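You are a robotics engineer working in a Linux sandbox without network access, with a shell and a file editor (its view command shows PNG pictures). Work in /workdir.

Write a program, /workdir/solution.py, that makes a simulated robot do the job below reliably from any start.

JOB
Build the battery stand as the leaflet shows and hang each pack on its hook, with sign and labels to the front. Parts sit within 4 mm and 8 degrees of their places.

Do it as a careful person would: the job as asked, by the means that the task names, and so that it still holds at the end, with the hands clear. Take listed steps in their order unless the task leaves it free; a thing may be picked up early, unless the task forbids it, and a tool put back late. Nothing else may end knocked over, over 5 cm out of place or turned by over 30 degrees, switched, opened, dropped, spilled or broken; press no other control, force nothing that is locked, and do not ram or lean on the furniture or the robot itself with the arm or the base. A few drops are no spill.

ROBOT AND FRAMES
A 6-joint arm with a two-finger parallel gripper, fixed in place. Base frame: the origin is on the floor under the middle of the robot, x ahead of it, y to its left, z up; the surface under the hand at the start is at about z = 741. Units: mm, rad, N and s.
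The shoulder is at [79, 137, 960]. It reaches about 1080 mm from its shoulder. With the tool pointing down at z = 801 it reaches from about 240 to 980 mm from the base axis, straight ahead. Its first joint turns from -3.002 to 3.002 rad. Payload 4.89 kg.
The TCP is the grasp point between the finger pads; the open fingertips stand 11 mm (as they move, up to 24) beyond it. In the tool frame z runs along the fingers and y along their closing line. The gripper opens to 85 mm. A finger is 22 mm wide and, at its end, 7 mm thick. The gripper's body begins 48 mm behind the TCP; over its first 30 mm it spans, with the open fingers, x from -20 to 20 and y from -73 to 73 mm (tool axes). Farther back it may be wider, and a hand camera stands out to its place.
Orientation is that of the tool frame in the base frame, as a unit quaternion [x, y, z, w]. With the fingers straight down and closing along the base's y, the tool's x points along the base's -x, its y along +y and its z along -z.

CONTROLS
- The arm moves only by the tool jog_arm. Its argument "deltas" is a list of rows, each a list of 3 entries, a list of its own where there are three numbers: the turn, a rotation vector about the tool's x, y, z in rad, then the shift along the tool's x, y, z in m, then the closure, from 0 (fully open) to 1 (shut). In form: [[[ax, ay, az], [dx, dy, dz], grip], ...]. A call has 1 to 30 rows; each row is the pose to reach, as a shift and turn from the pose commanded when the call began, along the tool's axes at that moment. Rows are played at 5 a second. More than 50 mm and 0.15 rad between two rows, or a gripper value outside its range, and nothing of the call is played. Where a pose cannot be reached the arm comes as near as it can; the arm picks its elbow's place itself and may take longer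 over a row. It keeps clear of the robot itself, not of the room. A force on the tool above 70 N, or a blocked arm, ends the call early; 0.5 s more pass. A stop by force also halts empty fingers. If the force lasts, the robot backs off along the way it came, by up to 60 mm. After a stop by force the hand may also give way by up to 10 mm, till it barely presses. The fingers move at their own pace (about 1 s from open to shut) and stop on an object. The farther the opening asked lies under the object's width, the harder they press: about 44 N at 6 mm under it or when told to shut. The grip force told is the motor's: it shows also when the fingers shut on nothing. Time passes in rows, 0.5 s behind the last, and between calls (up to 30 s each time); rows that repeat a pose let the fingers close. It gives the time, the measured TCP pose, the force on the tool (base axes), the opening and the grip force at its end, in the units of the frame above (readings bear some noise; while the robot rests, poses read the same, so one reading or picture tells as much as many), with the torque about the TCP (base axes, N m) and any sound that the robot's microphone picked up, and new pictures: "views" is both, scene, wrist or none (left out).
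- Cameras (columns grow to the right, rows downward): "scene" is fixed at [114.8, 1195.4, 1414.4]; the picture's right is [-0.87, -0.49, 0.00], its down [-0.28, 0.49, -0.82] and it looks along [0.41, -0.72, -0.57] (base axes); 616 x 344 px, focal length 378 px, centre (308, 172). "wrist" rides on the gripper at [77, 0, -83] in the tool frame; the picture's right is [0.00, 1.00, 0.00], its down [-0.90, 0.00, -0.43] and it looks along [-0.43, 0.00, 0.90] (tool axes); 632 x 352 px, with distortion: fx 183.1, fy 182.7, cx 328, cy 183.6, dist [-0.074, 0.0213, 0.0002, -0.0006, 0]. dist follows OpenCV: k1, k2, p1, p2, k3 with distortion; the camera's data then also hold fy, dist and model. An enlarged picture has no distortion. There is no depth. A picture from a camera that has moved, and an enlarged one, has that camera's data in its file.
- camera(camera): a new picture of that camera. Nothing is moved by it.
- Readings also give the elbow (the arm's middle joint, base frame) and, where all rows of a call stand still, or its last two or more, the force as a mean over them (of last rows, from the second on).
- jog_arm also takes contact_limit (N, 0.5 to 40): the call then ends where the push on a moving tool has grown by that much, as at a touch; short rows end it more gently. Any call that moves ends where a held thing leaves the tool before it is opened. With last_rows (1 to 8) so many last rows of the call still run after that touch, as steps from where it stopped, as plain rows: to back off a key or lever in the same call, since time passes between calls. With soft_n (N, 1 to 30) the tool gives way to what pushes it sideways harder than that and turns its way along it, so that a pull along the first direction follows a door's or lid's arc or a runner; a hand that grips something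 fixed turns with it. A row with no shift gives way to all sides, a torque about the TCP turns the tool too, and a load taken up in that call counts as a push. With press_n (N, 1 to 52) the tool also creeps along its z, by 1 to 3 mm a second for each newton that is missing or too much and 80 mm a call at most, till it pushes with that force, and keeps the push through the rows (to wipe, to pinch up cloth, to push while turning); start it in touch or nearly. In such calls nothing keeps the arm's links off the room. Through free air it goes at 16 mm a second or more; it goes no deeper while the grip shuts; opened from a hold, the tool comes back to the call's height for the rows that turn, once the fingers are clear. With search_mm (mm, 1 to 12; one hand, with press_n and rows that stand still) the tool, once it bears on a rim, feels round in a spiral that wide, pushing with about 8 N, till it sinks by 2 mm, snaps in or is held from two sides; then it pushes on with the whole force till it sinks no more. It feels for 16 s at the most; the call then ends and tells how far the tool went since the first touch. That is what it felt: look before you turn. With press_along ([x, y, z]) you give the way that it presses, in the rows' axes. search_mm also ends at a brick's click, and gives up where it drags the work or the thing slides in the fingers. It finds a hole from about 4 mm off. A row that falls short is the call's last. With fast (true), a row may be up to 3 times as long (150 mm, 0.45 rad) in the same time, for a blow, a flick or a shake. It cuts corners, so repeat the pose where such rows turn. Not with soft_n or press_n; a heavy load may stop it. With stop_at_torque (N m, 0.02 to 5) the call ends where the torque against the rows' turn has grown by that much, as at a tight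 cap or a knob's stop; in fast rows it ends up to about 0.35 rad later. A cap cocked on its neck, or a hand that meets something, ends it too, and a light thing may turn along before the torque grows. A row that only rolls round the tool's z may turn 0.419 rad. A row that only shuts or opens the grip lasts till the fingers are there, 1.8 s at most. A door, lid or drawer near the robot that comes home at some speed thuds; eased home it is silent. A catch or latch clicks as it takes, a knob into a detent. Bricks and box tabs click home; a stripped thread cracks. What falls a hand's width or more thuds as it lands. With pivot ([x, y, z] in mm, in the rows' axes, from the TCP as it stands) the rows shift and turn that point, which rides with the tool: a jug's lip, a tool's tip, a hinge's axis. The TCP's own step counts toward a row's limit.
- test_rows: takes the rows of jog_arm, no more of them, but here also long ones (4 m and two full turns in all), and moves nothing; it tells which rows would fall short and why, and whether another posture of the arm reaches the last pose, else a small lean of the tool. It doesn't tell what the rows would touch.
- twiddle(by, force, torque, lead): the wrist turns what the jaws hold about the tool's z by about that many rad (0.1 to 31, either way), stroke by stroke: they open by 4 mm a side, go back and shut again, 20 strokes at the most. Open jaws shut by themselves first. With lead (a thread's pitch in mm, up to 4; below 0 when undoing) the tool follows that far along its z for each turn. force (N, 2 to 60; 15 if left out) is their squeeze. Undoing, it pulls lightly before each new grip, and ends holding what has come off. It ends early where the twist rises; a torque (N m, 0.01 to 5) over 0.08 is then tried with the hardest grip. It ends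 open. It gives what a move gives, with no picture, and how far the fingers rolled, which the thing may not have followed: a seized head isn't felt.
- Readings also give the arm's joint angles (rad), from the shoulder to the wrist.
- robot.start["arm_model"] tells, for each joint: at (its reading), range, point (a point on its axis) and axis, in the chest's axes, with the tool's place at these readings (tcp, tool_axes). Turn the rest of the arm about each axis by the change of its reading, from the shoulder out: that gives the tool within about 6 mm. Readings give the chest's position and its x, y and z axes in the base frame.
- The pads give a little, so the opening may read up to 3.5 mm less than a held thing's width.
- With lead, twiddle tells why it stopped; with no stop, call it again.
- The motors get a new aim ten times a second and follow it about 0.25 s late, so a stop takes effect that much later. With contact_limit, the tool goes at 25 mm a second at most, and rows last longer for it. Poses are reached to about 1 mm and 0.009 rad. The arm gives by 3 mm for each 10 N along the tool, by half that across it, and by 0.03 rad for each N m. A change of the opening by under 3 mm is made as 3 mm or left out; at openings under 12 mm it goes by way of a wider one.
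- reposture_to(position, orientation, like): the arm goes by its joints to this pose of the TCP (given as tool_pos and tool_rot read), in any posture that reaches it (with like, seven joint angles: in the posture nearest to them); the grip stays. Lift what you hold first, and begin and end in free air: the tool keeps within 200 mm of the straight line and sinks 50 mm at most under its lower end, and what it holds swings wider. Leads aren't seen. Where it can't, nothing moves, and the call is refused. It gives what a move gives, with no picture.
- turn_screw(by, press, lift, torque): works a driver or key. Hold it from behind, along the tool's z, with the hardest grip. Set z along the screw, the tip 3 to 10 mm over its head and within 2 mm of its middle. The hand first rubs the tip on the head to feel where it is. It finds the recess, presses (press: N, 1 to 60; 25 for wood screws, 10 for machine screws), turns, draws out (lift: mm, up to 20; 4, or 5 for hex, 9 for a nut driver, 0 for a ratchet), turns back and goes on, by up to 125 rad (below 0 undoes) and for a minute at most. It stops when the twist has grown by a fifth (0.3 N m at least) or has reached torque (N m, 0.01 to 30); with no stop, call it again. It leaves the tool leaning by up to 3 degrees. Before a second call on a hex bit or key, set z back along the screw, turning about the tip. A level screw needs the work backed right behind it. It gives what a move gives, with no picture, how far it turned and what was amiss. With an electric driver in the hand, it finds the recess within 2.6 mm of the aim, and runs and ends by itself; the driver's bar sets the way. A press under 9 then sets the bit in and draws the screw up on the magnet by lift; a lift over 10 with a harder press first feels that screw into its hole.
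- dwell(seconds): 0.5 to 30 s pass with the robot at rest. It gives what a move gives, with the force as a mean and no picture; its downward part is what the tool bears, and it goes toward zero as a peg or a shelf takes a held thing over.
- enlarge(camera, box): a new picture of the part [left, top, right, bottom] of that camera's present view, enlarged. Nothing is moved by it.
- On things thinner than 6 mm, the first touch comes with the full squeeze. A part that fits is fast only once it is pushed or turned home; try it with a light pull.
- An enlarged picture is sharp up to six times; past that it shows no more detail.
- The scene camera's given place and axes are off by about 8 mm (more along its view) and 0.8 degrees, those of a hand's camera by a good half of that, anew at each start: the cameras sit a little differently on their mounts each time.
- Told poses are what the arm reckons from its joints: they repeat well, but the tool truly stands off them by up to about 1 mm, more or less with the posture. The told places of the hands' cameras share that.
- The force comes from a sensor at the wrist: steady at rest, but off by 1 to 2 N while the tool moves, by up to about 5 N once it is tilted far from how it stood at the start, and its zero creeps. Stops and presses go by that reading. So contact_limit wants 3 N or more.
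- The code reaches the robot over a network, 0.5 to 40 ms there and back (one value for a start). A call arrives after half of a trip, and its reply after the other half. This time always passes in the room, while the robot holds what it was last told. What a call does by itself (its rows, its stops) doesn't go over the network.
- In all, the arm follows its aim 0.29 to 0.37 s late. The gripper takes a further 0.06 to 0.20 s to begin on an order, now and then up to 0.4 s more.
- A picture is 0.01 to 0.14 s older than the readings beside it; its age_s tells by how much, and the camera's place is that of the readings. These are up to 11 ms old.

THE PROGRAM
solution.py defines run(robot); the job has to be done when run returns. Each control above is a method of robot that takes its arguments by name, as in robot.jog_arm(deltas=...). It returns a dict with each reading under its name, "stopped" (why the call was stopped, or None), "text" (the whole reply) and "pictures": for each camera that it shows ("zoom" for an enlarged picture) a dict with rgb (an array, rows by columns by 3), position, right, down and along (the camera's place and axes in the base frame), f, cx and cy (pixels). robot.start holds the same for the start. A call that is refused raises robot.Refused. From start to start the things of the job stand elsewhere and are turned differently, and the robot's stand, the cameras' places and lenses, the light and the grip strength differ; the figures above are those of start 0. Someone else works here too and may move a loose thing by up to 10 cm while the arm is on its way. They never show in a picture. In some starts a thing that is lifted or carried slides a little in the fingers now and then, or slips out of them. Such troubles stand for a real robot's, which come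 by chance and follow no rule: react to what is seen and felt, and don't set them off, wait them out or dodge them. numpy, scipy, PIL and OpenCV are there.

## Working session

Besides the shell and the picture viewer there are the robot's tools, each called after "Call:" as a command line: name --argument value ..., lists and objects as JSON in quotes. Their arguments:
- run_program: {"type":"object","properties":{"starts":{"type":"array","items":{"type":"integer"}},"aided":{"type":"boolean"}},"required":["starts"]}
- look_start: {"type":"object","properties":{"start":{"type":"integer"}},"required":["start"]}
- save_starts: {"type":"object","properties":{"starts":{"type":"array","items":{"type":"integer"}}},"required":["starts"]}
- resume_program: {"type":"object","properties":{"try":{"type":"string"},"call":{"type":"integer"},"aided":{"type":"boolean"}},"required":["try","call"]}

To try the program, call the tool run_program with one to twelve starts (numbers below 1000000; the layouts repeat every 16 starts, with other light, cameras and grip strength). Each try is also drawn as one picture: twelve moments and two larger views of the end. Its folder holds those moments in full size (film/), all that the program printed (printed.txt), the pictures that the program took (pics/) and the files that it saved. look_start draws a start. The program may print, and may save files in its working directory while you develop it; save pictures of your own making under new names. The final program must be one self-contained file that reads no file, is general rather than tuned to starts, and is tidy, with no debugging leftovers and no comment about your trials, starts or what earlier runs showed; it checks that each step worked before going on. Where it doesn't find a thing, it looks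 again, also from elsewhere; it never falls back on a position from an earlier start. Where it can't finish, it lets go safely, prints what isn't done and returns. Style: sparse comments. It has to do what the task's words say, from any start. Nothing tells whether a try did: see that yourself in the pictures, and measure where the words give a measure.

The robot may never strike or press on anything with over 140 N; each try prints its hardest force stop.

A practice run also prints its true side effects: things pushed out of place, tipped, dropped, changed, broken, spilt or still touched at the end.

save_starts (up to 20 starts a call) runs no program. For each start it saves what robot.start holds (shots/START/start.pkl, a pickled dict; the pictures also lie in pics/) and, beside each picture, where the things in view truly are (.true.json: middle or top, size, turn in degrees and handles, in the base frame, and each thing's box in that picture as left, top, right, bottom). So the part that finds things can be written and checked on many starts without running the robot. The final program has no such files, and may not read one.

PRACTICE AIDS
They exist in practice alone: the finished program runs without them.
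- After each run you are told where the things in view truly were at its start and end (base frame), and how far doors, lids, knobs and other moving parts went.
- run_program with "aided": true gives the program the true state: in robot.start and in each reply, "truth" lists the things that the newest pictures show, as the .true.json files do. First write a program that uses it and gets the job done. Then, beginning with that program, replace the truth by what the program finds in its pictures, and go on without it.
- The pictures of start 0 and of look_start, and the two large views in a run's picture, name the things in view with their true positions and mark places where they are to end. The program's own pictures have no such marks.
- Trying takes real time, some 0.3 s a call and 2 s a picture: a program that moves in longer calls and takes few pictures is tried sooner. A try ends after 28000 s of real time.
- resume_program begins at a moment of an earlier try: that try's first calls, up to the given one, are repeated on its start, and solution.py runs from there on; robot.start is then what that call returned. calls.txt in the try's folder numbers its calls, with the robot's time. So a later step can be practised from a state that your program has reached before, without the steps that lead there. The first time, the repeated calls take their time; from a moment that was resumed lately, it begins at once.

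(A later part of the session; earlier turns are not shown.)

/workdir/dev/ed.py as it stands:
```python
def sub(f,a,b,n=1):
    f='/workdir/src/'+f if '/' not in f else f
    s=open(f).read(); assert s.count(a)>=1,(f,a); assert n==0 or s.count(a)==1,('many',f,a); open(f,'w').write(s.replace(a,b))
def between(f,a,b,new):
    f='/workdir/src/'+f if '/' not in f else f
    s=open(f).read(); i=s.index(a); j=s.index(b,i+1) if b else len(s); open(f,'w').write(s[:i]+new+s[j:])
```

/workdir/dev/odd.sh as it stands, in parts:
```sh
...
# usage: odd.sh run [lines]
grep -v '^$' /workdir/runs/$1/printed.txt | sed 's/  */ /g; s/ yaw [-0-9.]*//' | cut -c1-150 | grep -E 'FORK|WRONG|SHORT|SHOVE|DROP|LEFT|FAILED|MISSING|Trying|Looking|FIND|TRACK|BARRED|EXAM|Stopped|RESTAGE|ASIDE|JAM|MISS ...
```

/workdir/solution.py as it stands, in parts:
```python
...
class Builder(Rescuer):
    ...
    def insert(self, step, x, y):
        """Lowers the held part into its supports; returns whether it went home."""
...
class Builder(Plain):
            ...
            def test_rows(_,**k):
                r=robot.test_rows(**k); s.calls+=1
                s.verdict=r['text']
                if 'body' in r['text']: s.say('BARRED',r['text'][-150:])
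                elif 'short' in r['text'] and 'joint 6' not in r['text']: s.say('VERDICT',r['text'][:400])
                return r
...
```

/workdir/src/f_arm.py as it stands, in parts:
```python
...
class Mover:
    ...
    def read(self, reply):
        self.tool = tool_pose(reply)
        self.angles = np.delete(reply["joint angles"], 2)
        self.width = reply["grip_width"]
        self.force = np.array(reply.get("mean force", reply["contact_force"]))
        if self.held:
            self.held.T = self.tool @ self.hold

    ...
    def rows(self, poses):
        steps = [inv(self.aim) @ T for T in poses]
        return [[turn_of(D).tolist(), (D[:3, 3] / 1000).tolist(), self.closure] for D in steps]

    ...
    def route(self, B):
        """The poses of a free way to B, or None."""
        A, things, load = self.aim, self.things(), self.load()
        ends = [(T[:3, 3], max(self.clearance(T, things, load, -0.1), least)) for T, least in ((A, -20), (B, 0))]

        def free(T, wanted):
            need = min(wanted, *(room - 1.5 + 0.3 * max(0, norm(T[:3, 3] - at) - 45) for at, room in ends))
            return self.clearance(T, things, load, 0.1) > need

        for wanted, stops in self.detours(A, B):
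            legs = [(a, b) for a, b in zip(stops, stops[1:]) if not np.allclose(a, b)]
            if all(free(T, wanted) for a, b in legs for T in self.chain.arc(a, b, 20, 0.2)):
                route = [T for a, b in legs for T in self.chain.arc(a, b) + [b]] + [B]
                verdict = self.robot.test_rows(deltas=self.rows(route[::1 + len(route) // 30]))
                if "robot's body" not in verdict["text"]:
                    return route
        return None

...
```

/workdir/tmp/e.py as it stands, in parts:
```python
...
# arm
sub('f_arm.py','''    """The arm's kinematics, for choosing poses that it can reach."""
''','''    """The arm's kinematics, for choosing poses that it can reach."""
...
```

```bash
cd /workdir && for s in 2009 2004 2003 2001; do echo "--- $s"; grep -v '^$' runs/043_start$s/printed.txt | sed 's/  */ /g' | cut -c1-140 | grep -E 'FORK|WRONG|Trying|Stopped|CRASH|SOUND|built|BARRED|SHORT' | uniq -c | head -20; done
```

```text
--- 2009
      1 [71] WRONG none
      1 [126] FORK [0.73, 0.02, 0.03, 0.78] [0. 0. 0.]
      1 [161] WRONG both
      1 [215] FORK [0.01, 0.02, 0.01, 0.02] [180. 0. 0.]
      1 Trying again: there is no free way for the arm.
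      1 [275] BARRED .0 mm and 0.087 rad; no clear posture reaches the last pose from here; it does with the tool turned by [-0.017, 0.506, -0.14] r
      1 [276] BARRED .0 mm and 0.087 rad; no clear posture reaches the last pose from here; it does with the tool turned by [-0.017, 0.506, -0.14] r
      1 [277] BARRED 8.0 mm and 0.07 rad; no clear posture reaches the last pose from here; it does with the tool turned by [-0.017, 0.506, -0.14] r
      1 [278] BARRED .0 mm and 0.052 rad; no clear posture reaches the last pose from here; it does with the tool turned by [-0.017, 0.506, -0.14] r
      1 [279] BARRED .0 mm and 0.052 rad; no clear posture reaches the last pose from here; it does with the tool turned by [-0.017, 0.506, -0.14] r
      1 [280] BARRED .0 mm and 0.052 rad; no clear posture reaches the last pose from here; it does with the tool turned by [-0.017, 0.506, -0.14] r
      1 [281] BARRED .0 mm and 0.052 rad; no clear posture reaches the last pose from here; it does with the tool turned by [-0.017, 0.506, -0.14] r
      1 [282] BARRED .0 mm and 0.122 rad; no clear posture reaches the last pose from here; it does with the tool turned by [-0.017, 0.506, -0.14] r
      1 [283] BARRED .0 mm and 0.052 rad; no clear posture reaches the last pose from here; it does with the tool turned by [-0.017, 0.506, -0.14] r
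      1 [284] BARRED .0 mm and 0.087 rad; no clear posture reaches the last pose from here; it does with the tool turned by [-0.017, 0.506, -0.14] r
      1 [285] BARRED .0 mm and 0.087 rad; no clear posture reaches the last pose from here; it does with the tool turned by [-0.017, 0.506, -0.14] r
      1 [286] BARRED 8.0 mm and 0.07 rad; no clear posture reaches the last pose from here; it does with the tool turned by [-0.017, 0.506, -0.14] r
      1 [287] BARRED .0 mm and 0.052 rad; no clear posture reaches the last pose from here; it does with the tool turned by [-0.017, 0.506, -0.14] r
      1 [288] BARRED .0 mm and 0.052 rad; no clear posture reaches the last pose from here; it does with the tool turned by [-0.017, 0.506, -0.14] r
      1 [289] BARRED .0 mm and 0.052 rad; no clear posture reaches the last pose from here; it does with the tool turned by [-0.017, 0.506, -0.14] r
--- 2004
      1 [68] WRONG both
      1 [123] FORK [0.0, 0.01, 0.01, 0.01] [180. -0. 0.]
      1 Trying again: the fingers missed the post.
      1 [253] FORK [0.68, 0.01, 0.01, 0.67] [0. 0. 0.]
      1 [287] WRONG both
      1 [361] FORK [0.01, 0.01, 0.01, 0.01] [180. -0. 0.]
      1 [452] FORK [0.01, 0.76, 0.64, 0.01] [-0. 0. 90.]
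      1 [507] FORK [0.75, 0.01, 0.01, 0.69] [0. 0. 0.]
      1 The stand is built and the packs hang on their hooks.
--- 2003
      1 [69] WRONG upside
      1 [127] FORK [0.01, 0.01, 0.01, 0.01] [180. -0. 0.]
      1 [216] FORK [0.8, 0.01, 0.02, 0.84] [0. 0. 0.]
      1 [251] WRONG both
      1 [308] FORK [0.01, 0.01, 0.01, 0.01] [180. 0. 0.]
      1 [399] FORK [0.01, 0.82, 0.8, 0.01] [ 0. 0. 90.]
      1 [454] FORK [0.82, 0.02, 0.01, 0.8] [0. 0. 0.]
      1 Trying again: the cross bar slipped out of the fingers.
      1 The stand is built and the packs hang on their hooks.
--- 2001
      1 [70] WRONG upside
      1 [163] FORK [0.02, 0.01, 0.02, 0.02] [180. -0. 0.]
      1 [253] FORK [0.66, 0.02, 0.03, 0.71] [0. 0. 0.]
      1 [273] SOUND heard thud
      1 Trying again: the post slipped out of the fingers.
      1 [323] WRONG both
      1 [378] FORK [0.02, 0.02, 0.02, 0.01] [180. -0. 0.]
      1 [473] FORK [0.03, 0.76, 0.71, 0.02] [-0. 0. 90.]
      1 [530] FORK [0.7, 0.02, 0.03, 0.72] [0. 0. 0.]
      1 The stand is built and the packs hang on their hooks.
```

```bash
cd /workdir && grep -v '^$' runs/043_start2009/printed.txt | sed 's/  */ /g' | cut -c1-150 | awk '/BARRED/{n++;next} {if(n)print n" x BARRED"; n=0; print}' | sed -n '/\[215\]/,$p' | grep -vE 'measure|regauge|confirm' | head -60
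```

```text
[215] FORK [0.01, 0.02, 0.01, 0.02] [180. 0. 0.]
[215] check post OFF [-0. -0.1 -0.6]
[215] ===== post 2 t 335.7
[227] RESTAGE post [ 0. -0. -1.] [-86.8 -47.6 91.8]
[227] take post [-16.5 0. 95.2][ 0. 45. -0.] lean 45 open 29
Trying again: there is no free way for the arm.
[230] ===== post 3 t 391.9
[242] RESTAGE post [ 0. -0. -1.] [-86.8 -47.5 91.9]
[242] take post [-16.5 -0. 71.9][-0. 45. 0.] lean 45 open 29
[251] closed 15.0
[251] took 15.0 76.7 [-0.8 -0.8 1. ]
[261] lower left 0.2 [-0.4 0.9 0.7] [-0.03, -0.08, 0.09] 
[264] LEFT [-1. 0. 0.] [ 440.3 -190.5 8.3]
[264] ===== post 4 t 482.0
569 x BARRED
[846] take post [-16.5 -0. 146.9][ 0. 135. -0.] lean 45 open 29
18 x BARRED
[876] closed 15.0
[876] took 15.0 76.8 [-1.3 1.1 9.7]
[887] lower left 0.6 [-0.5 0.8 0.7] [0.01, 0.05, 0.0] 
[911] FORK [0.02, 0.74, 0.72, 0.04] [-0. 0. 90.]
[911] check post OFF [-0.2 -0. 0.5]
[911] ===== post 5 t 641.9
[923] take post [ 0. 0. 144.7][ 0. 180. 0.] lean 0 open 29
[932] closed 15.0
[932] took 15.0 77.2 [-0. -0. -0.1]
[941] lower left 0.7 [ 0.2 0.1 -0.1] [-0.05, -0.05, -0.01] 
[965] FORK [0.77, 0.03, 0.02, 0.75] [0. 0. 0.]
[965] check post True [-0.2 -0.2 0.1]
[965] ===== cross bar 1 t 725.6
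[980] take cross bar [-0. -0. 31.6][ 0. 180. 0.] lean 1 open 20
[990] closed 5.4
[990] took 5.4 74.7 [0. 0.4 0.2]
[999] lower left 0.4 [-0.5 0.7 0.4] [-0.02, -0.14, -0.02] 
[1012] check cross bar True [-0.6 -0. 0.1]
[1012] ===== inspect
The stand is built and the packs hang on their hooks.
END forked post [ 0.1 -0.3 0.4] 0.5 0
END forked post [-0.4 -0.6 0.4] 0.8 0
END cross bar [-0.8 -0.3 -0.5] 1.0 0
END header sign [-269.7 92.4 -152.2] 323.2 0
END display hook [ 139.7 -34.3 -119. ] 186.6 1
END battery pack [231.9 40.3 -59.9] 242.9 0
END display hook [ 211. -52.2 -119. ] 247.8 1
END battery pack [302.7 23.2 -59.9] 309.4 0
END display hook [ 281.8 -69.3 -119. ] 313.6 1
END battery pack [161.1 57.4 -59.9] 181.2 0
```

```bash
cd /workdir && grep -E '^\[(84[0-9]|85[0-9]|86[0-9])\]' runs/043_start2009/printed.txt | cut -c1-220 | head -40; sed -n '270,280p;840,848p' runs/043_start2009/calls.txt | cut -c1-200
```

```text
[840] BARRED 4.0 mm and 0.0 rad; no clear posture reaches the last pose from here; it does with the tool turned by [-0.017, 0.262, -0.017] rad about the base axes)
[841] BARRED 8.0 mm and 0.0 rad; no clear posture reaches the last pose from here; it does with the tool turned by [-0.017, 0.262, -0.017] rad about the base axes)
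[842] BARRED 4.0 mm and 0.0 rad; no clear posture reaches the last pose from here; it does with the tool turned by [-0.017, 0.262, -0.017] rad about the base axes)
[843] BARRED 9.0 mm and 0.0 rad; no clear posture reaches the last pose from here; it does with the tool turned by [-0.017, 0.262, -0.017] rad about the base axes)
[846] measure post 0.57 [ 0.8  0.3 -1.3][0.1 0.2 0.2] ERR [-0.  -0.   0.2] yaw -41.0 tilt 89.8/90 
[846] take post [-16.5  -0.  146.9][  0. 135.  -0.] lean 45 open 29
[848] BARRED 8, 9, 10, 11, 12, 13, 14 (row 5: the arm would meet the robot's body; short by 8.0 mm and 0.105 rad; another posture of the arm reaches the last pose)
[849] BARRED , 15, 16, 17, 18, 19, 20 (row 5: the arm would meet the robot's body; short by 6.0 mm and 0.087 rad; another posture of the arm reaches the last pose)
[850] BARRED , 24, 25, 26, 27, 28, 29 (row 8: the arm would meet the robot's body; short by 8.0 mm and 0.122 rad; another posture of the arm reaches the last pose)
[851] BARRED 0, 11, 12, 13, 14, 15, 16 (row 5: the arm would meet the robot's body; short by 4.0 mm and 0.07 rad; another posture of the arm reaches the last pose)
[852] BARRED , 12, 13, 14, 15, 16, 17 (row 6: the arm would meet the robot's body; short by 5.0 mm and 0.087 rad; another posture of the arm reaches the last pose)
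[853] BARRED 2, 13, 14, 15, 16, 17, 18 (row 7: the arm would meet the robot's body; short by 8.0 mm and 0.14 rad; another posture of the arm reaches the last pose)
[854] BARRED  14, 15, 16, 17, 18, 19 (row 8: the arm would meet the robot's body; short by 11.0 mm and 0.192 rad; another posture of the arm reaches the last pose)
[855] BARRED  15, 16, 17, 18, 19, 20 (row 9: the arm would meet the robot's body; short by 11.0 mm and 0.175 rad; another posture of the arm reaches the last pose)
[856] BARRED , 16, 17, 18, 19, 20, 21 (row 9: the arm would meet the robot's body; short by 5.0 mm and 0.105 rad; another posture of the arm reaches the last pose)
[857] BARRED 8, 9, 10, 11, 12, 13, 14 (row 5: the arm would meet the robot's body; short by 8.0 mm and 0.105 rad; another posture of the arm reaches the last pose)
[858] BARRED , 15, 16, 17, 18, 19, 20 (row 5: the arm would meet the robot's body; short by 6.0 mm and 0.087 rad; another posture of the arm reaches the last pose)
[859] BARRED , 24, 25, 26, 27, 28, 29 (row 8: the arm would meet the robot's body; short by 8.0 mm and 0.122 rad; another posture of the arm reaches the last pose)
[860] BARRED 0, 11, 12, 13, 14, 15, 16 (row 5: the arm would meet the robot's body; short by 4.0 mm and 0.07 rad; another posture of the arm reaches the last pose)
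[861] BARRED , 12, 13, 14, 15, 16, 17 (row 6: the arm would meet the robot's body; short by 5.0 mm and 0.087 rad; another posture of the arm reaches the last pose)
[862] BARRED 2, 13, 14, 15, 16, 17, 18 (row 7: the arm would meet the robot's body; short by 8.0 mm and 0.14 rad; another posture of the arm reaches the last pose)
[863] BARRED  14, 15, 16, 17, 18, 19 (row 8: the arm would meet the robot's body; short by 11.0 mm and 0.192 rad; another posture of the arm reaches the last pose)
[864] BARRED  15, 16, 17, 18, 19, 20 (row 9: the arm would meet the robot's body; short by 11.0 mm and 0.175 rad; another posture of the arm reaches the last pose)
[865] BARRED , 16, 17, 18, 19, 20, 21 (row 9: the arm would meet the robot's body; short by 5.0 mm and 0.105 rad; another posture of the arm reaches the last pose)
[868] confirm post 0.62 [0.6 0.2 0.2][-0.  -0.1  0.1] ERR [0.5 0.2 0.5] yaw -37.4 tilt 89.7/90
270 495.4 s jog_arm
271 495.4 s enlarge
272 495.8 s test_rows
273 500.9 s jog_arm
274 500.9 s enlarge
275 501.1 s test_rows
276 501.2 s test_rows
277 501.2 s test_rows
278 501.3 s test_rows
279 501.4 s test_rows
280 501.4 s test_rows
840 553.7 s test_rows
841 553.8 s test_rows
842 553.9 s test_rows
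843 554.0 s test_rows
844 554.0 s test_rows
845 558.1 s jog_arm
846 558.1 s enlarge
847 561.2 s jog_arm
848 561.3 s test_rows
```

```bash
cd /workdir && python - <<'E'
import sys; sys.path.insert(0,'dev')
from ed import *
sub('f_arm.py','''                verdict = self.robot.test_rows(deltas=self.rows(route[::1 + len(route) // 30]))
                if "robot's body" not in verdict["text"]:
                    return route
''','''                samples = route[::-1 - len(route) // 30][::-1]
                verdict = self.robot.test_rows(deltas=self.rows(samples))["text"]
                if "robot's body" not in verdict:
                    return route
                if "no clear posture" in verdict:
                    break
''')
E
cat src/*.py > solution.py && python -c "
import ast;ast.parse(open('solution.py').read())
import solution
print(all(len(list(range(n))[::-1 - n // 30][::-1])<=30 and list(range(n))[::-1 - n // 30][::-1][-1]==n-1 for n in range(1,400)))"; grep -nE 'open\(|pickle|truth|Image' solution.py; awk 'length>120' solution.py; wc -l solution.py; mkdir -p keep/src044 && cp src/*.py keep/src044/; cat dev/judge2.py
```

```text
True
1906 solution.py
import numpy as np, json, sys
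np.set_printoptions(precision=1,suppress=True,linewidth=220)
def scale(n):
    J=json.load(open(f'/workdir/shots/{n%16}/pics/000_scene.true.json')); J=J if isinstance(J,list) else next(v for v in J.values() if isinstance(v,list))
    return [t for t in J if t['name']=='stand foot'][0]['size'][0]/244
A=[]
for line in sys.stdin:
    v=np.array(line.split(),float); n=int(v[0]); a=np.radians(v[1]); P=v[2:].reshape(-1,3); k=scale(n)
    L=(P[1:]-P[0])@np.array([[np.cos(a),-np.sin(a),0],[np.sin(a),np.cos(a),0],[0,0,1]])+[0,0,25*k]
    G=[(100*np.sign(L[0,0]),30,99.5),(100*np.sign(L[1,0]),30,99.5),(0,30,162.5),(0,30,205)]
    for x in (-58,0,58): G+=[(x,3.5,163),(x,-2,118)]
    E=L-np.array(G)[:len(L)]*k; A.append(E)
    print(n,'%.3f'%k,'posts',E[0],E[1],'bar',E[2],'sign',E[3],'%.1f'%np.linalg.norm(E[3]),*(['hooks',E[4::2].mean(0),'packs',E[5::2].mean(0)] if len(E)>4 else []))
print(np.mean(A,0))
```

Call:
run_program --starts '[3008,3009,3010,3011,3012,3013,3014,3015,3016,3017,3018,3019]' --aided false

```text
start 3008: the program ran to its end; ended at 842 s after 600 calls; force stops 0; side effects: none; picture: runs/044_start3008/film.png
truly, at the start (base frame, mm): stand foot middle [438.0, 508.0, 764.0], turned 0.0 degrees; forked post middle [547.0, 773.0, 831.0], turned -91.0 degrees; forked post middle [545.0, 679.0, 831.0], turned -91.0 degrees; cross bar middle [431.0, 728.0, 761.0], turned -91.0 degrees; header sign middle [489.0, 727.0, 780.0], turned -91.0 degrees; display hook middle [485.0, 250.0, 774.0], turned -86.0 degrees; battery pack middle [581.0, 183.0, 792.0], turned -86.0 degrees; display hook middle [491.0, 177.0, 774.0], turned -86.0 degrees; battery pack middle [587.0, 110.0, 792.0], turned -86.0 degrees; display hook middle [496.0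, 103.0, 774.0], turned -86.0 degrees; battery pack middle [576.0, 257.0, 792.0], turned -86.0 degrees; hook and battery board middle [529.0, 180.0, 760.0], turned -86.0 degrees
truly, at the end (base frame, mm): stand foot middle [438.0, 508.0, 764.0], turned 0.0 degrees; forked post middle [344.0, 537.0, 835.0], turned 180.0 degrees; forked post middle [533.0, 536.0, 835.0], turned 180.0 degrees; cross bar middle [439.0, 536.0, 894.0], turned 180.0 degrees; header sign middle [440.0, 535.0, 934.0], turned 0.0 degrees; display hook middle [385.0, 511.0, 895.0], turned 0.0 degrees; battery pack middle [385.0, 506.0, 853.0], turned 0.0 degrees; display hook middle [440.0, 511.0, 895.0], turned 0.0 degrees; battery pack middle [440.0, 506.0, 853.0], turned -1.0 degrees; display hook middle [493.0, 511.0, 894.0], turned 0.0 degrees; battery pack middle [493.0, 506.0, 852.0], turned 0.0 degrees; hook and battery board middle [529.0, 180.0, 760.0], turned -86.0 degrees
The stand is built and the packs hang on their hooks.

start 3009: the program ran to its end; ended at 822 s after 594 calls; force stops 0; side effects: none; picture: runs/044_start3009/film.png
truly, at the start (base frame, mm): stand foot middle [496.0, 434.0, 760.0], turned -50.0 degrees; forked post middle [671.0, 748.0, 828.0], turned -101.0 degrees; forked post middle [652.0, 652.0, 828.0], turned -101.0 degrees; cross bar middle [545.0, 723.0, 756.0], turned -101.0 degrees; header sign middle [604.0, 711.0, 776.0], turned -101.0 degrees; display hook middle [540.0, 246.0, 770.0], turned -94.0 degrees; battery pack middle [629.0, 165.0, 788.0], turned -94.0 degrees; display hook middle [535.0, 170.0, 770.0], turned -94.0 degrees; battery pack middle [624.0, 89.0, 788.0], turned -94.0 degrees; display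 hook middle [530.0, 94.0, 770.0], turned -94.0 degrees; battery pack middle [633.0, 240.0, 788.0], turned -94.0 degrees
truly, at the end (base frame, mm): stand foot middle [496.0, 434.0, 760.0], turned -50.0 degrees; forked post middle [580.0, 377.0, 832.0], turned -50.0 degrees; forked post middle [455.0, 527.0, 832.0], turned -50.0 degrees; cross bar middle [517.0, 451.0, 894.0], turned -50.0 degrees; header sign middle [516.0, 450.0, 935.0], turned -50.0 degrees; display hook middle [461.0, 478.0, 894.0], turned -50.0 degrees; battery pack middle [458.0, 475.0, 851.0], turned -50.0 degrees; display hook middle [496.0, 435.0, 894.0], turned -50.0 degrees; battery pack middle [494.0, 433.0, 851.0], turned -51.0 degrees; display hook middle [533.0, 392.0, 894.0], turned -50.0 degrees; battery pack middle [529.0, 389.0, 851.0], turned -51.0 degrees; hook and battery board middle [575.0, 168.0, 756.0], turned -94.0 degrees
Trying again: the cross bar slipped out of the fingers.
The stand is built and the packs hang on their hooks.

start 3010: the program ran to its end; ended at 3931 s after 1821 calls; force stops 0; side effects: none; picture: runs/044_start3010/film.png
truly, at the start (base frame, mm): stand foot middle [546.0, 248.0, 756.0], turned 132.0 degrees; forked post middle [690.0, 582.0, 826.0], turned -98.0 degrees; forked post middle [677.0, 484.0, 826.0], turned -98.0 degrees; cross bar middle [588.0, 397.0, 745.0], turned 175.0 degrees; header sign middle [625.0, 541.0, 773.0], turned -98.0 degrees; display hook middle [534.0, 35.0, 767.0], turned -88.0 degrees; battery pack middle [630.0, -39.0, 785.0], turned -88.0 degrees; display hook middle [536.0, -42.0, 767.0], turned -88.0 degrees; battery pack middle [632.0, -116.0, 785.0], turned -88.0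 degrees; display hook middle [538.0, -118.0, 767.0], turned -88.0 degrees; battery pack middle [628.0, 38.0, 785.0], turned -88.0 degrees; hook and battery board middle [576.0, -41.0, 752.0], turned -88.0 degrees
truly, at the end (base frame, mm): stand foot middle [551.0, 251.0, 756.0], turned 132.0 degrees; forked post middle [595.0, 158.0, 830.0], turned 132.0 degrees; forked post middle [464.0, 305.0, 830.0], turned -48.0 degrees; cross bar middle [529.0, 232.0, 892.0], turned 132.0 degrees; header sign middle [625.0, 541.0, 773.0], turned -98.0 degrees; display hook middle [587.0, 207.0, 893.0], turned 132.0 degrees; battery pack middle [551.0, 249.0, 751.0], turned 89.0 degrees; display hook middle [549.0, 249.0, 893.0], turned 132.0 degrees; battery pack middle [629.0, -116.0, 785.0], turned -89.0 degrees; display hook middle [511.0, 291.0, 894.0], turned 132.0 degrees; battery pack middle [626.0, 38.0, 785.0], turned -89.0 degrees; hook and battery board middle [573.0, -40.0, 752.0], turned -89.0 degrees
Trying again: the orange pack slipped out of the fingers.
Trying again: the orange pack is nowhere to be seen.
Trying again: the orange pack is nowhere to be seen.
Trying again: the orange pack is nowhere to be seen.
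Trying again: the orange pack is nowhere to be seen.
Trying again: the orange pack is nowhere to be seen.
Trying again: the orange pack is nowhere to be seen.
Stopped: the orange pack could not be fitted. Not done: orange pack, green pack, blue pack, sign.

start 3011: the program ran to its end; ended at 1197 s after 720 calls; force stops 0; side effects: none; picture: runs/044_start3011/film.png
truly, at the start (base frame, mm): stand foot middle [565.0, 221.0, 754.0], turned 129.0 degrees; forked post middle [433.0, 560.0, 822.0], turned -47.0 degrees; forked post middle [498.0, 490.0, 822.0], turned -47.0 degrees; cross bar middle [379.0, 445.0, 751.0], turned -47.0 degrees; header sign middle [423.0, 486.0, 771.0], turned -47.0 degrees; display hook middle [731.0, 103.0, 765.0], turned -47.0 degrees; battery pack middle [850.0, 112.0, 782.0], turned -47.0 degrees; display hook middle [782.0, 49.0, 765.0], turned -47.0 degrees; battery pack middle [901.0, 57.0, 782.0], turned -47.0 degrees; display hook middle [833.0, -6.0, 765.0], turned -47.0 degrees; battery pack middle [799.0, 167.0, 782.0], turned -47.0 degrees; frame parts board middle [423.0, 486.0, 748.0], turned -47.0 degrees; stand leaflet middle [560.0, 668.0, 863.0], turned -49.0 degrees
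truly, at the end (base frame, mm): stand foot middle [565.0, 221.0, 754.0], turned 129.0 degrees; forked post middle [604.0, 128.0, 826.0], turned -51.0 degrees; forked post middle [482.0, 277.0, 826.0], turned -51.0 degrees; cross bar middle [543.0, 202.0, 887.0], turned -51.0 degrees; header sign middle [544.0, 203.0, 928.0], turned 129.0 degrees; display hook middle [599.0, 175.0, 887.0], turned 129.0 degrees; battery pack middle [602.0, 178.0, 845.0], turned 129.0 degrees; display hook middle [564.0, 218.0, 887.0], turned 129.0 degrees; battery pack middle [567.0, 221.0, 845.0], turned 128.0 degrees; display hook middle [528.0, 262.0, 887.0], turned 129.0 degrees; battery pack middle [532.0, 265.0, 844.0], turned 129.0 degrees; frame parts board middle [423.0, 486.0, 748.0], turned -47.0 degrees
Trying again: the hook slipped out of the fingers.
The stand is built and the packs hang on their hooks.

start 3012: the program ran to its end; ended at 914 s after 626 calls; force stops 0; side effects: none; picture: runs/044_start3012/film.png
truly, at the start (base frame, mm): stand foot middle [412.0, 454.0, 766.0], turned -58.0 degrees; forked post middle [262.0, 787.0, 836.0], turned -47.0 degrees; forked post middle [330.0, 714.0, 836.0], turned -47.0 degrees; cross bar middle [207.0, 668.0, 762.0], turned -47.0 degrees; header sign middle [252.0, 710.0, 783.0], turned -47.0 degrees; display hook middle [594.0, 304.0, 776.0], turned -44.0 degrees; battery pack middle [716.0, 319.0, 795.0], turned -44.0 degrees; display hook middle [650.0, 250.0, 776.0], turned -44.0 degrees; battery pack middle [772.0, 265.0, 795.0], turned -44.0 degrees; display hook middle [705.0, 196.0, 776.0], turned -44.0 degrees; battery pack middle [660.0, 373.0, 795.0], turned -44.0 degrees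; hook and battery board middle [678.0, 280.0, 762.0], turned -44.0 degrees
truly, at the end (base frame, mm): stand foot middle [412.0, 454.0, 766.0], turned -58.0 degrees; forked post middle [490.0, 385.0, 840.0], turned -58.0 degrees; forked post middle [384.0, 553.0, 840.0], turned -58.0 degrees; cross bar middle [436.0, 468.0, 903.0], turned -58.0 degrees; header sign middle [435.0, 468.0, 945.0], turned -58.0 degrees; display hook middle [383.0, 503.0, 903.0], turned -58.0 degrees; battery pack middle [379.0, 502.0, 859.0], turned -57.0 degrees; display hook middle [414.0, 454.0, 903.0], turned -58.0 degrees; battery pack middle [409.0, 451.0, 859.0], turned -58.0 degrees; display hook middle [444.0, 406.0, 903.0], turned -58.0 degrees; battery pack middle [440.0, 404.0, 859.0], turned -57.0 degrees; frame parts board middle [252.0, 710.0, 759.0], turned -47.0 degrees
Trying again: the green pack slipped out of the fingers.
The stand is built and the packs hang on their hooks.

start 3013: the program ran to its end; ended at 893 s after 585 calls; force stops 0; side effects: none; picture: runs/044_start3013/film.png
truly, at the start (base frame, mm): stand foot middle [529.0, 340.0, 756.0], turned 80.0 degrees; forked post middle [581.0, 674.0, 823.0], turned -87.0 degrees; forked post middle [587.0, 580.0, 823.0], turned -87.0 degrees; cross bar middle [469.0, 620.0, 753.0], turned -87.0 degrees; header sign middle [528.0, 624.0, 772.0], turned -87.0 degrees; display hook middle [500.0, 131.0, 766.0], turned -89.0 degrees; battery pack middle [593.0, 60.0, 783.0], turned -89.0 degrees; display hook middle [502.0, 58.0, 766.0], turned -89.0 degrees; battery pack middle [595.0, -14.0, 783.0], turned -89.0 degrees; display hook middle [504.0, -16.0, 766.0], turned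 -89.0 degrees; battery pack middle [591.0, 133.0, 783.0], turned -89.0 degrees; frame parts board middle [528.0, 624.0, 749.0], turned -87.0 degrees
truly, at the end (base frame, mm): stand foot middle [529.0, 340.0, 756.0], turned 80.0 degrees; forked post middle [486.0, 252.0, 827.0], turned -100.0 degrees; forked post middle [518.0, 438.0, 827.0], turned -100.0 degrees; cross bar middle [503.0, 345.0, 886.0], turned -100.0 degrees; header sign middle [504.0, 345.0, 926.0], turned 80.0 degrees; display hook middle [518.0, 287.0, 886.0], turned 80.0 degrees; battery pack middle [522.0, 287.0, 844.0], turned 80.0 degrees; display hook middle [527.0, 342.0, 886.0], turned 80.0 degrees; battery pack middle [532.0, 342.0, 844.0], turned 81.0 degrees; display hook middle [537.0, 396.0, 886.0], turned 80.0 degrees; battery pack middle [541.0, 395.0, 844.0], turned 80.0 degrees
The stand is built and the packs hang on their hooks.

start 3014: the program ran to its end; ended at 901 s after 596 calls; force stops 0; side effects: none; picture: runs/044_start3014/film.png
truly, at the start (base frame, mm): stand foot middle [663.0, 211.0, 766.0], turned 23.0 degrees; forked post middle [792.0, 540.0, 835.0], turned -86.0 degrees; forked post middle [798.0, 443.0, 835.0], turned -86.0 degrees; cross bar middle [677.0, 484.0, 763.0], turned -86.0 degrees; header sign middle [737.0, 488.0, 783.0], turned -86.0 degrees; display hook middle [669.0, 6.0, 776.0], turned -94.0 degrees; battery pack middle [757.0, -76.0, 794.0], turned -94.0 degrees; display hook middle [664.0, -70.0, 776.0], turned -94.0 degrees; battery pack middle [752.0, -152.0, 794.0], turned -94.0 degrees; display hook middle [658.0, -145.0, 776.0], turned -94.0 degrees; battery pack middle [762.0, 0.0, 794.0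], turned -94.0 degrees; hook and battery board middle [704.0, -72.0, 762.0], turned -94.0 degrees
truly, at the end (base frame, mm): stand foot middle [663.0, 211.0, 766.0], turned 23.0 degrees; forked post middle [562.0, 199.0, 839.0], turned -157.0 degrees; forked post middle [742.0, 275.0, 839.0], turned -157.0 degrees; cross bar middle [653.0, 237.0, 900.0], turned -157.0 degrees; header sign middle [652.0, 235.0, 941.0], turned 23.0 degrees; display hook middle [610.0, 191.0, 900.0], turned 23.0 degrees; battery pack middle [613.0, 187.0, 857.0], turned 24.0 degrees; display hook middle [662.0, 213.0, 900.0], turned 23.0 degrees; battery pack middle [665.0, 209.0, 857.0], turned 23.0 degrees; display hook middle [714.0, 235.0, 900.0], turned 23.0 degrees; battery pack middle [716.0, 230.0, 857.0], turned 23.0 degrees; hook and battery board middle [704.0, -72.0, 762.0], turned -94.0 degrees
The stand is built and the packs hang on their hooks.

start 3015: the program ran to its end; ended at 935 s after 611 calls; force stops 0; side effects: none; picture: runs/044_start3015/film.png
truly, at the start (base frame, mm): stand foot middle [603.0, 443.0, 754.0], turned 20.0 degrees; forked post middle [669.0, 737.0, 819.0], turned -87.0 degrees; forked post middle [674.0, 645.0, 819.0], turned -87.0 degrees; cross bar middle [559.0, 685.0, 750.0], turned -87.0 degrees; header sign middle [616.0, 688.0, 769.0], turned -87.0 degrees; display hook middle [586.0, 200.0, 764.0], turned -88.0 degrees; battery pack middle [678.0, 132.0, 781.0], turned -88.0 degrees; display hook middle [589.0, 128.0, 764.0], turned -88.0 degrees; battery pack middle [681.0, 59.0, 781.0], turned -88.0 degrees; display hook middle [592.0, 56.0, 764.0], turned -88.0 degrees; battery pack middle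 [675.0, 204.0, 781.0], turned -88.0 degrees
truly, at the end (base frame, mm): stand foot middle [603.0, 441.0, 754.0], turned 19.0 degrees; forked post middle [506.0, 437.0, 823.0], turned -161.0 degrees; forked post middle [682.0, 497.0, 823.0], turned -161.0 degrees; cross bar middle [595.0, 467.0, 881.0], turned -161.0 degrees; header sign middle [594.0, 466.0, 921.0], turned 19.0 degrees; display hook middle [551.0, 426.0, 882.0], turned 19.0 degrees; battery pack middle [553.0, 422.0, 841.0], turned 19.0 degrees; display hook middle [603.0, 444.0, 882.0], turned 19.0 degrees; battery pack middle [604.0, 440.0, 841.0], turned 19.0 degrees; display hook middle [653.0, 461.0, 882.0], turned 19.0 degrees; battery pack middle [655.0, 457.0, 841.0], turned 19.0 degrees; hook and battery board middle [626.0, 130.0, 750.0], turned -87.0 degrees
Trying again: the post slipped out of the fingers.
The stand is built and the packs hang on their hooks.

start 3016: the program ran to its end; ended at 857 s after 598 calls; force stops 0; side effects: none; picture: runs/044_start3016/film.png
truly, at the start (base frame, mm): stand foot middle [216.0, 609.0, 766.0], turned 51.0 degrees; forked post middle [61.0, 920.0, 832.0], turned -48.0 degrees; forked post middle [122.0, 850.0, 832.0], turned -48.0 degrees; cross bar middle [7.0, 810.0, 763.0], turned -48.0 degrees; header sign middle [50.0, 848.0, 782.0], turned -48.0 degrees; display hook middle [333.0, 478.0, 776.0], turned -53.0 degrees; battery pack middle [448.0, 473.0, 793.0], turned -53.0 degrees; display hook middle [376.0, 420.0, 776.0], turned -53.0 degrees; battery pack middle [491.0, 415.0, 793.0], turned -53.0 degrees; display hook middle [420.0, 362.0, 776.0], turned -53.0 degrees; battery pack middle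 [405.0, 531.0, 793.0], turned -53.0 degrees; hook and battery board middle [407.0, 443.0, 762.0], turned -53.0 degrees
truly, at the end (base frame, mm): stand foot middle [216.0, 609.0, 766.0], turned 51.0 degrees; forked post middle [137.0, 554.0, 835.0], turned -129.0 degrees; forked post middle [253.0, 698.0, 835.0], turned -129.0 degrees; cross bar middle [196.0, 625.0, 894.0], turned -129.0 degrees; header sign middle [197.0, 625.0, 933.0], turned 51.0 degrees; display hook middle [181.0, 567.0, 894.0], turned 51.0 degrees; battery pack middle [183.0, 565.0, 853.0], turned 51.0 degrees; display hook middle [215.0, 610.0, 894.0], turned 51.0 degrees; battery pack middle [218.0, 608.0, 853.0], turned 51.0 degrees; display hook middle [248.0, 651.0, 894.0], turned 51.0 degrees; battery pack middle [252.0, 649.0, 853.0], turned 51.0 degrees; hook and battery board middle [407.0, 442.0, 762.0], turned -53.0 degrees
Trying again: the orange pack slipped out of the fingers.
The stand is built and the packs hang on their hooks.

start 3017: the program ran to its end; ended at 733 s after 549 calls; force stops 0; side effects: none; picture: runs/044_start3017/film.png
truly, at the start (base frame, mm): stand foot middle [470.0, -357.0, 770.0], turned -122.0 degrees; forked post middle [788.0, -197.0, 836.0], turned -134.0 degrees; forked post middle [723.0, -264.0, 836.0], turned -134.0 degrees; cross bar middle [673.0, -152.0, 767.0], turned -134.0 degrees; header sign middle [715.0, -192.0, 786.0], turned -134.0 degrees; display hook middle [341.0, -505.0, 780.0], turned -136.0 degrees; battery pack middle [351.0, -620.0, 797.0], turned -136.0 degrees; display hook middle [288.0, -556.0, 780.0], turned -136.0 degrees; battery pack middle [299.0, -671.0, 797.0], turned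 -136.0 degrees; display hook middle [236.0, -607.0, 780.0], turned -136.0 degrees; battery pack middle [403.0, -569.0, 797.0], turned -136.0 degrees; hook and battery board middle [315.0, -584.0, 766.0], turned -136.0 degrees
truly, at the end (base frame, mm): stand foot middle [470.0, -357.0, 770.0], turned -122.0 degrees; forked post middle [443.0, -450.0, 840.0], turned -122.0 degrees; forked post middle [542.0, -292.0, 840.0], turned -122.0 degrees; cross bar middle [492.0, -370.0, 898.0], turned -122.0 degrees; header sign middle [491.0, -370.0, 938.0], turned -122.0 degrees; display hook middle [500.0, -311.0, 899.0], turned -122.0 degrees; battery pack middle [496.0, -309.0, 857.0], turned -121.0 degrees; display hook middle [471.0, -357.0, 899.0], turned -122.0 degrees; battery pack middle [468.0, -355.0, 857.0], turned -122.0 degrees; display hook middle [442.0, -403.0, 899.0], turned -122.0 degrees; battery pack middle [439.0, -401.0, 857.0], turned -122.0 degrees; frame parts board middle [715.0, -192.0, 763.0], turned -134.0 degrees
The stand is built and the packs hang on their hooks.

start 3018: the program ran to its end; ended at 1391 s after 863 calls; force stops 0; side effects: none; picture: runs/044_start3018/film.png
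truly, at the start (base frame, mm): stand foot middle [483.0, 360.0, 773.0], turned -41.0 degrees; forked post middle [542.0, 703.0, 840.0], turned -94.0 degrees; forked post middle [536.0, 608.0, 840.0], turned -94.0 degrees; cross bar middle [423.0, 663.0, 769.0], turned -94.0 degrees; header sign middle [482.0, 659.0, 789.0], turned -94.0 degrees; display hook middle [489.0, 167.0, 783.0], turned -92.0 degrees; battery pack middle [579.0, 90.0, 800.0], turned -92.0 degrees; display hook middle [487.0, 93.0, 783.0], turned -92.0 degrees; battery pack middle [577.0, 16.0, 800.0], turned -92.0 degrees; display hook middle [485.0, 18.0, 783.0], turned -92.0 degrees; battery pack middle [581.0, 164.0, 800.0], turned -92.0 degrees; frame parts board middle [482.0, 659.0, 766.0], turned -94.0 degrees
truly, at the end (base frame, mm): stand foot middle [483.0, 360.0, 773.0], turned -41.0 degrees; forked post middle [574.0, 318.0, 844.0], turned 139.0 degrees; forked post middle [430.0, 443.0, 844.0], turned -41.0 degrees; cross bar middle [501.0, 380.0, 904.0], turned 139.0 degrees; header sign middle [500.0, 379.0, 944.0], turned -41.0 degrees; display hook middle [442.0, 398.0, 904.0], turned -41.0 degrees; battery pack middle [439.0, 395.0, 862.0], turned -40.0 degrees; display hook middle [484.0, 361.0, 904.0], turned -41.0 degrees; battery pack middle [481.0, 358.0, 862.0], turned -41.0 degrees; display hook middle [526.0, 325.0, 904.0], turned -41.0 degrees; battery pack middle [522.0, 321.0, 861.0], turned -41.0 degrees; hook and battery board middle [527.0, 91.0, 769.0], turned -91.0 degrees
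Trying again: the cross bar slipped out of the fingers.
Trying again: the blue pack slipped out of the fingers.
Trying again: the sign slipped out of the fingers.
The stand is built and the packs hang on their hooks.

start 3019: the program ran to its end; ended at 954 s after 627 calls; force stops 0; side effects: none; picture: runs/044_start3019/film.png
truly, at the start (base frame, mm): stand foot middle [582.0, 237.0, 760.0], turned 33.0 degrees; forked post middle [765.0, 566.0, 826.0], turned -96.0 degrees; forked post middle [755.0, 473.0, 826.0], turned -96.0 degrees; cross bar middle [631.0, 513.0, 757.0], turned 85.0 degrees; header sign middle [704.0, 525.0, 776.0], turned -96.0 degrees; display hook middle [619.0, 52.0, 770.0], turned -101.0 degrees; battery pack middle [693.0, -37.0, 787.0], turned -101.0 degrees; display hook middle [605.0, -19.0, 770.0], turned -101.0 degrees; battery pack middle [678.0, -108.0, 787.0], turned -101.0 degrees; display hook middle [591.0, -91.0, 770.0], turned -101.0 degrees; battery pack middle [707.0, 34.0, 787.0], turned -101.0 degrees; hook and battery board middle [642.0, -27.0, 757.0], turned -101.0 degrees
truly, at the end (base frame, mm): stand foot middle [582.0, 237.0, 760.0], turned 33.0 degrees; forked post middle [489.0, 209.0, 830.0], turned -147.0 degrees; forked post middle [645.0, 311.0, 830.0], turned -147.0 degrees; cross bar middle [567.0, 260.0, 888.0], turned 33.0 degrees; header sign middle [567.0, 259.0, 928.0], turned 33.0 degrees; display hook middle [535.0, 209.0, 889.0], turned 33.0 degrees; battery pack middle [537.0, 206.0, 848.0], turned 34.0 degrees; display hook middle [580.0, 239.0, 889.0], turned 33.0 degrees; battery pack middle [583.0, 235.0, 848.0], turned 33.0 degrees; display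 hook middle [625.0, 269.0, 889.0], turned 33.0 degrees; battery pack middle [627.0, 265.0, 848.0], turned 33.0 degrees; hook and battery board middle [643.0, -27.0, 757.0], turned -101.0 degrees
Trying again: the hook slipped out of the fingers.
The stand is built and the packs hang on their hooks.
```

View /workdir/runs/044_start3010/film.png

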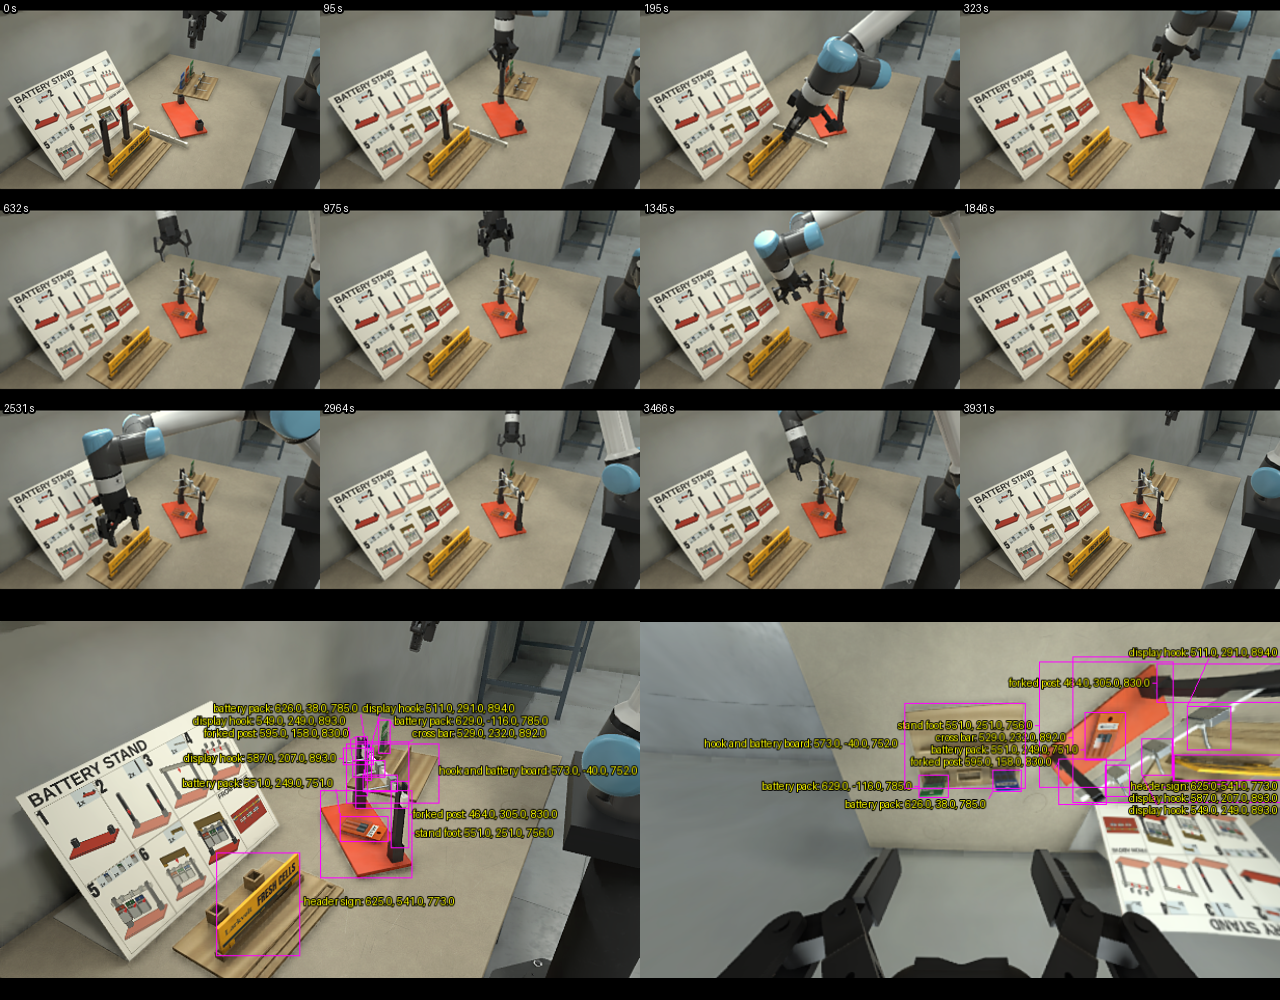

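```bash
cd /workdir && cp solution.py keep/solution_final044.py; ls runs/044_start3010 runs/044_start3010/film; ls runs/044_start3010/pics | wc -l; ls runs/044_start3010/pics | tail -5; cat runs/044_start3010/printed.txt | head -30; cat src/e_finder.py
```

```text
runs/044_start3010:
calls.txt
film
film.png
pics
printed.txt
solution.py

runs/044_start3010/film:
00_0s.png
01_95s.png
02_195s.png
03_323s.png
04_632s.png
05_975s.png
06_1345s.png
07_1846s.png
08_2531s.png
09_2964s.png
10_3466s.png
11_3931s.png
1068
992_zoom.png
995_zoom.json
995_zoom.png
999_zoom.json
999_zoom.png
Trying again: the orange pack slipped out of the fingers.
Trying again: the orange pack is nowhere to be seen.
Trying again: the orange pack is nowhere to be seen.
Trying again: the orange pack is nowhere to be seen.
Trying again: the orange pack is nowhere to be seen.
Trying again: the orange pack is nowhere to be seen.
Trying again: the orange pack is nowhere to be seen.
Stopped: the orange pack could not be fitted. Not done: orange pack, green pack, blue pack, sign.


class Traces:
    """A shot's edges, sorted by the way that they face; those of known things count for little."""
    WAYS = 16

    def __init__(self, shot, paint, known, centre):
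        self.shot = shot
        self.per_mm = shot.f / max(apply(inv(shot.T), centre)[2], 150)
        slopes = np.stack([cv2.Sobel(shot.rgb, -1, 1 - k, k) for k in (0, 1)], axis=-1)
        steepest = np.take_along_axis(slopes, norm(slopes).argmax(2)[..., None, None], 2)[:, :, 0]
        self.rows, self.columns = at = np.nonzero(cv2.Canny(*cv2.split((8 * steepest).astype(np.int16)), 90, 90))
        contrast = norm(norm(slopes[at])) / 4 / np.sqrt(shot.rgb[at].mean(1) + 30)
        self.strength = contrast ** 2 / (contrast ** 2 + 1.5) * self.novelty(known + shot.cover)[at]
        value = cv2.GaussianBlur(tint(shot.rgb, paint), (0, 0), 1.0)
        rise = np.c_[cv2.Sobel(value, -1, 1, 0)[at], cv2.Sobel(value, -1, 0, 1)[at]] / 2
        self.polarity = np.tanh((rise * unit(steepest[at])).sum(1))
        self.ways = self.way(steepest[at])

    def way(self, normals):
        return np.rint(np.arctan2(normals[..., 1], normals[..., 0]) * self.WAYS / (2 * np.pi)).astype(int) % self.WAYS

    def novelty(self, known):
        mask = np.ones(self.shot.rgb.shape[:2], np.float32)
        for frame, half in zip(known.frames, known.halves):
            corners = apply(frame, CUBE * half)
            if apply(inv(self.shot.T), corners)[:, 2].min() < 5 or half.max() > 500:
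                continue
            pixels = self.shot.project(corners).astype(np.int32)
            outline = cv2.convexHull(pixels)
            cv2.polylines(mask, [outline, pixels[[1, 3, 7, 5]]], True, 0.35, int(3 + 2 * self.per_mm))
            if half[:2].min() < 45:
                cv2.fillConvexPoly(mask, outline, 0.35)
        return mask

    def image(self, values):
        image = np.zeros(self.shot.rgb.shape[:2], np.float32)
        image[self.rows, self.columns] = values
        return image

    def interest(self, points):
        """How much there is near each point that the known things don't explain."""
        pixels = self.shot.project(points)
        near = cv2.GaussianBlur(self.image(self.strength ** 4), (0, 0), 4 * self.per_mm) * 10 * self.per_mm
        seen = np.tanh(2 * ndimage.map_coordinates(near, pixels.T[::-1], order=0))
        return 0.01 + np.where(self.shot.inside(pixels), seen, 0.02)

    def widen(self, mm):
        size = max(mm * self.per_mm, 1.0)
        disc = cv2.getStructuringElement(cv2.MORPH_ELLIPSE, (2 * round(size) + 1,) * 2)
        maps = []
        for way in range(self.WAYS):
            facing = np.cos((self.ways - way) * 2 * np.pi / self.WAYS)
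            values = self.strength * facing ** 6 * (0.62 - 0.38 * np.sign(facing) * self.polarity)
            maps.append(cv2.GaussianBlur(cv2.dilate(self.image(values), disc), (0, 0), 0.6 * size))
        self.maps = np.pad(np.array(maps) - 0.5 * np.mean(maps, axis=0), ((0, 0), (1, 1), (1, 1)))

    def rate(self, poses, shape, rows):
        """For each pose of the shape, how well these rows of its edge points lie on traces."""
        poses = (inv(self.shot.T) @ poses).astype(np.float32)
        q, a, b = (v[rows].astype(np.float32) @ poses[:, :3, :3].transpose(0, 2, 1)
                   for v in (shape.points, shape.a, shape.b))
        q += poses[:, None, :3, 3]
        sees_a, sees_b = (-np.einsum("ijk,ijk->ij", q, v)[..., None] for v in (a, b))
        normals = unit(np.sign(sees_a) * (sees_a * b[..., :2] - sees_b * a[..., :2]))
        radii = shape.radii[rows, None].astype(np.float32)
        weight = ((sees_a * sees_b < 0) + 0.3 * ((sees_a > 0) & (sees_b > 0) & (radii < 1.2)))[..., 0]
        pixels = (q[..., :2] + radii * normals) / np.maximum(q[..., 2:], 1) * self.shot.f + self.shot.centre
        pixels = np.clip(pixels + 1.5, 0, np.array(self.maps.shape[:0:-1]) - 1).astype(int)
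        values = self.maps[self.way(normals), pixels[..., 1], pixels[..., 0]]
        return (values * weight).sum(1) / (weight.sum(1) + 1)


def poses_of(places, turns, scales=1.0):
    poses = np.tile(np.eye(4), (len(places), 1, 1))
    poses[:, :3, :3], poses[:, :3, 3] = turns.as_matrix() * np.reshape(scales, (-1, 1, 1)), places
    return poses


def search(part, shots, known, centre, radius, doubt=0.0):
    """The likeliest poses of a part that lies within radius of a centre on the table, best first.

    doubt: how far the table's height, and the part's length, may be off."""
    shape = part.shape
    traces = [Traces(shot, shape.paints[0], known, centre) for shot in shots]
    axes, quarters = Z if shape.level else np.ones(3), Rotation.create_group("C2" if shape.level else "O")

    def rate(poses, count):
        low = (poses[:, 2, :3] @ shape.corners.T).min(axis=1) + poses[:, 2, 3] - centre[2]
        poses[:, 2, 3] += np.clip(low, -1.5 - doubt, 1.5 + doubt if shape.level else 200) - low
        rows = RNG.permutation(len(shape.points))[:count]
        merit = np.concatenate([np.mean([t.rate(chunk, shape, rows) for t in traces], axis=0)
                                for chunk in np.array_split(poses, 1 + len(poses) // 500)])
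        return merit - np.clip((low - 15 - doubt) / 500, 0, 0.05)

    def vary(poses, size):
        n = len(poses)
        steps = size * RNG.standard_t(2, (n, 7)) * (RNG.random((n, 7)) < 0.5)
        turns = Rotation.from_rotvec(steps[:, 3:6] / shape.levers * axes + (RNG.random((n, 1)) < 0.15)
                                     * quarters[RNG.integers(len(quarters), size=n)].as_rotvec())
        limits = [(part.scale + s * doubt / 250) / norm(poses[:, :3, 0]) for s in SIDES]
        scales = np.clip(1 + steps[:, 6] / 250, *limits)
        pivots = np.where(RNG.random((n, 1)) < 0.5, shape.centre, RNG.choice(shape.points, n))
        return poses @ poses_of(steps[:, :3] + pivots - turns.apply(pivots) * scales[:, None], turns, scales)

    count = 24000
    heights = np.r_[RNG.exponential(25, 270000), RNG.uniform(0, 30 if shape.level else 220, 30000)]
    seeds = centre + np.c_[RNG.uniform(-radius, radius, (len(heights), 2)), heights]
    odds = np.prod([t.interest(seeds) for t in traces], axis=0) ** (4 / len(traces))
    tilts = RNG.standard_normal((count, 3)) * RNG.choice((0.03, 0.15, 0.4), (count, 1)) * axes
    turns = (Rotation.from_rotvec(tilts) * Rotation.from_rotvec(np.outer(RNG.uniform(0, 2 * np.pi, count), Z))
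             * quarters[RNG.integers(len(quarters), size=count)])
    anchors = turns.apply(RNG.choice(shape.points, count)) * part.scale
    poses = poses_of(RNG.choice(seeds, count, p=odds / odds.sum()) - anchors, turns, part.scale)
    coarsest = np.clip(shape.levers.max() / 12, 3.5, 9)
    for size, keep in zip(np.geomspace(coarsest, 1.2, 4), (160, 70, 30, 14)):
        for t in traces:
            t.widen(size)
        poses = poses[np.argsort(-rate(poses, 60 if len(poses) > 1000 else 400))]
        poses = poses[distinct(poses[:3000], shape, 2 * size, keep)]
        for _ in range(5):
            brood = vary(np.repeat(poses, 30, axis=0), 0.6 * size)
            brood[::30] = poses
            poses = brood[30 * np.arange(len(poses)) + rate(brood, 60 + 3000 // keep).reshape(-1, 30).argmax(1)]
    merit = rate(poses, 1000)
    order = np.argsort(-merit)
    order = order[distinct(poses[order], shape, 3, 6)]
    return [(m, Part(part.name, shape, pose(T[:3, 3], unit(T[:3, :3])), norm(T[:3, 0])))
            for m, T in zip(merit[order], poses[order])]


def distinct(poses, shape, apart, most):
    """The indices of the first poses that differ from each other by this many mm."""
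    marks = np.c_[shape.corners, np.ones(len(shape.corners))][:8:3] @ poses.transpose(0, 2, 1)
    left, chosen = np.arange(len(poses)), []
    while len(left) and len(chosen) < most:
        chosen.append(left[0])
        left = left[norm(marks[left] - marks[left[0]]).max(axis=1) > apart]
    return chosen
```

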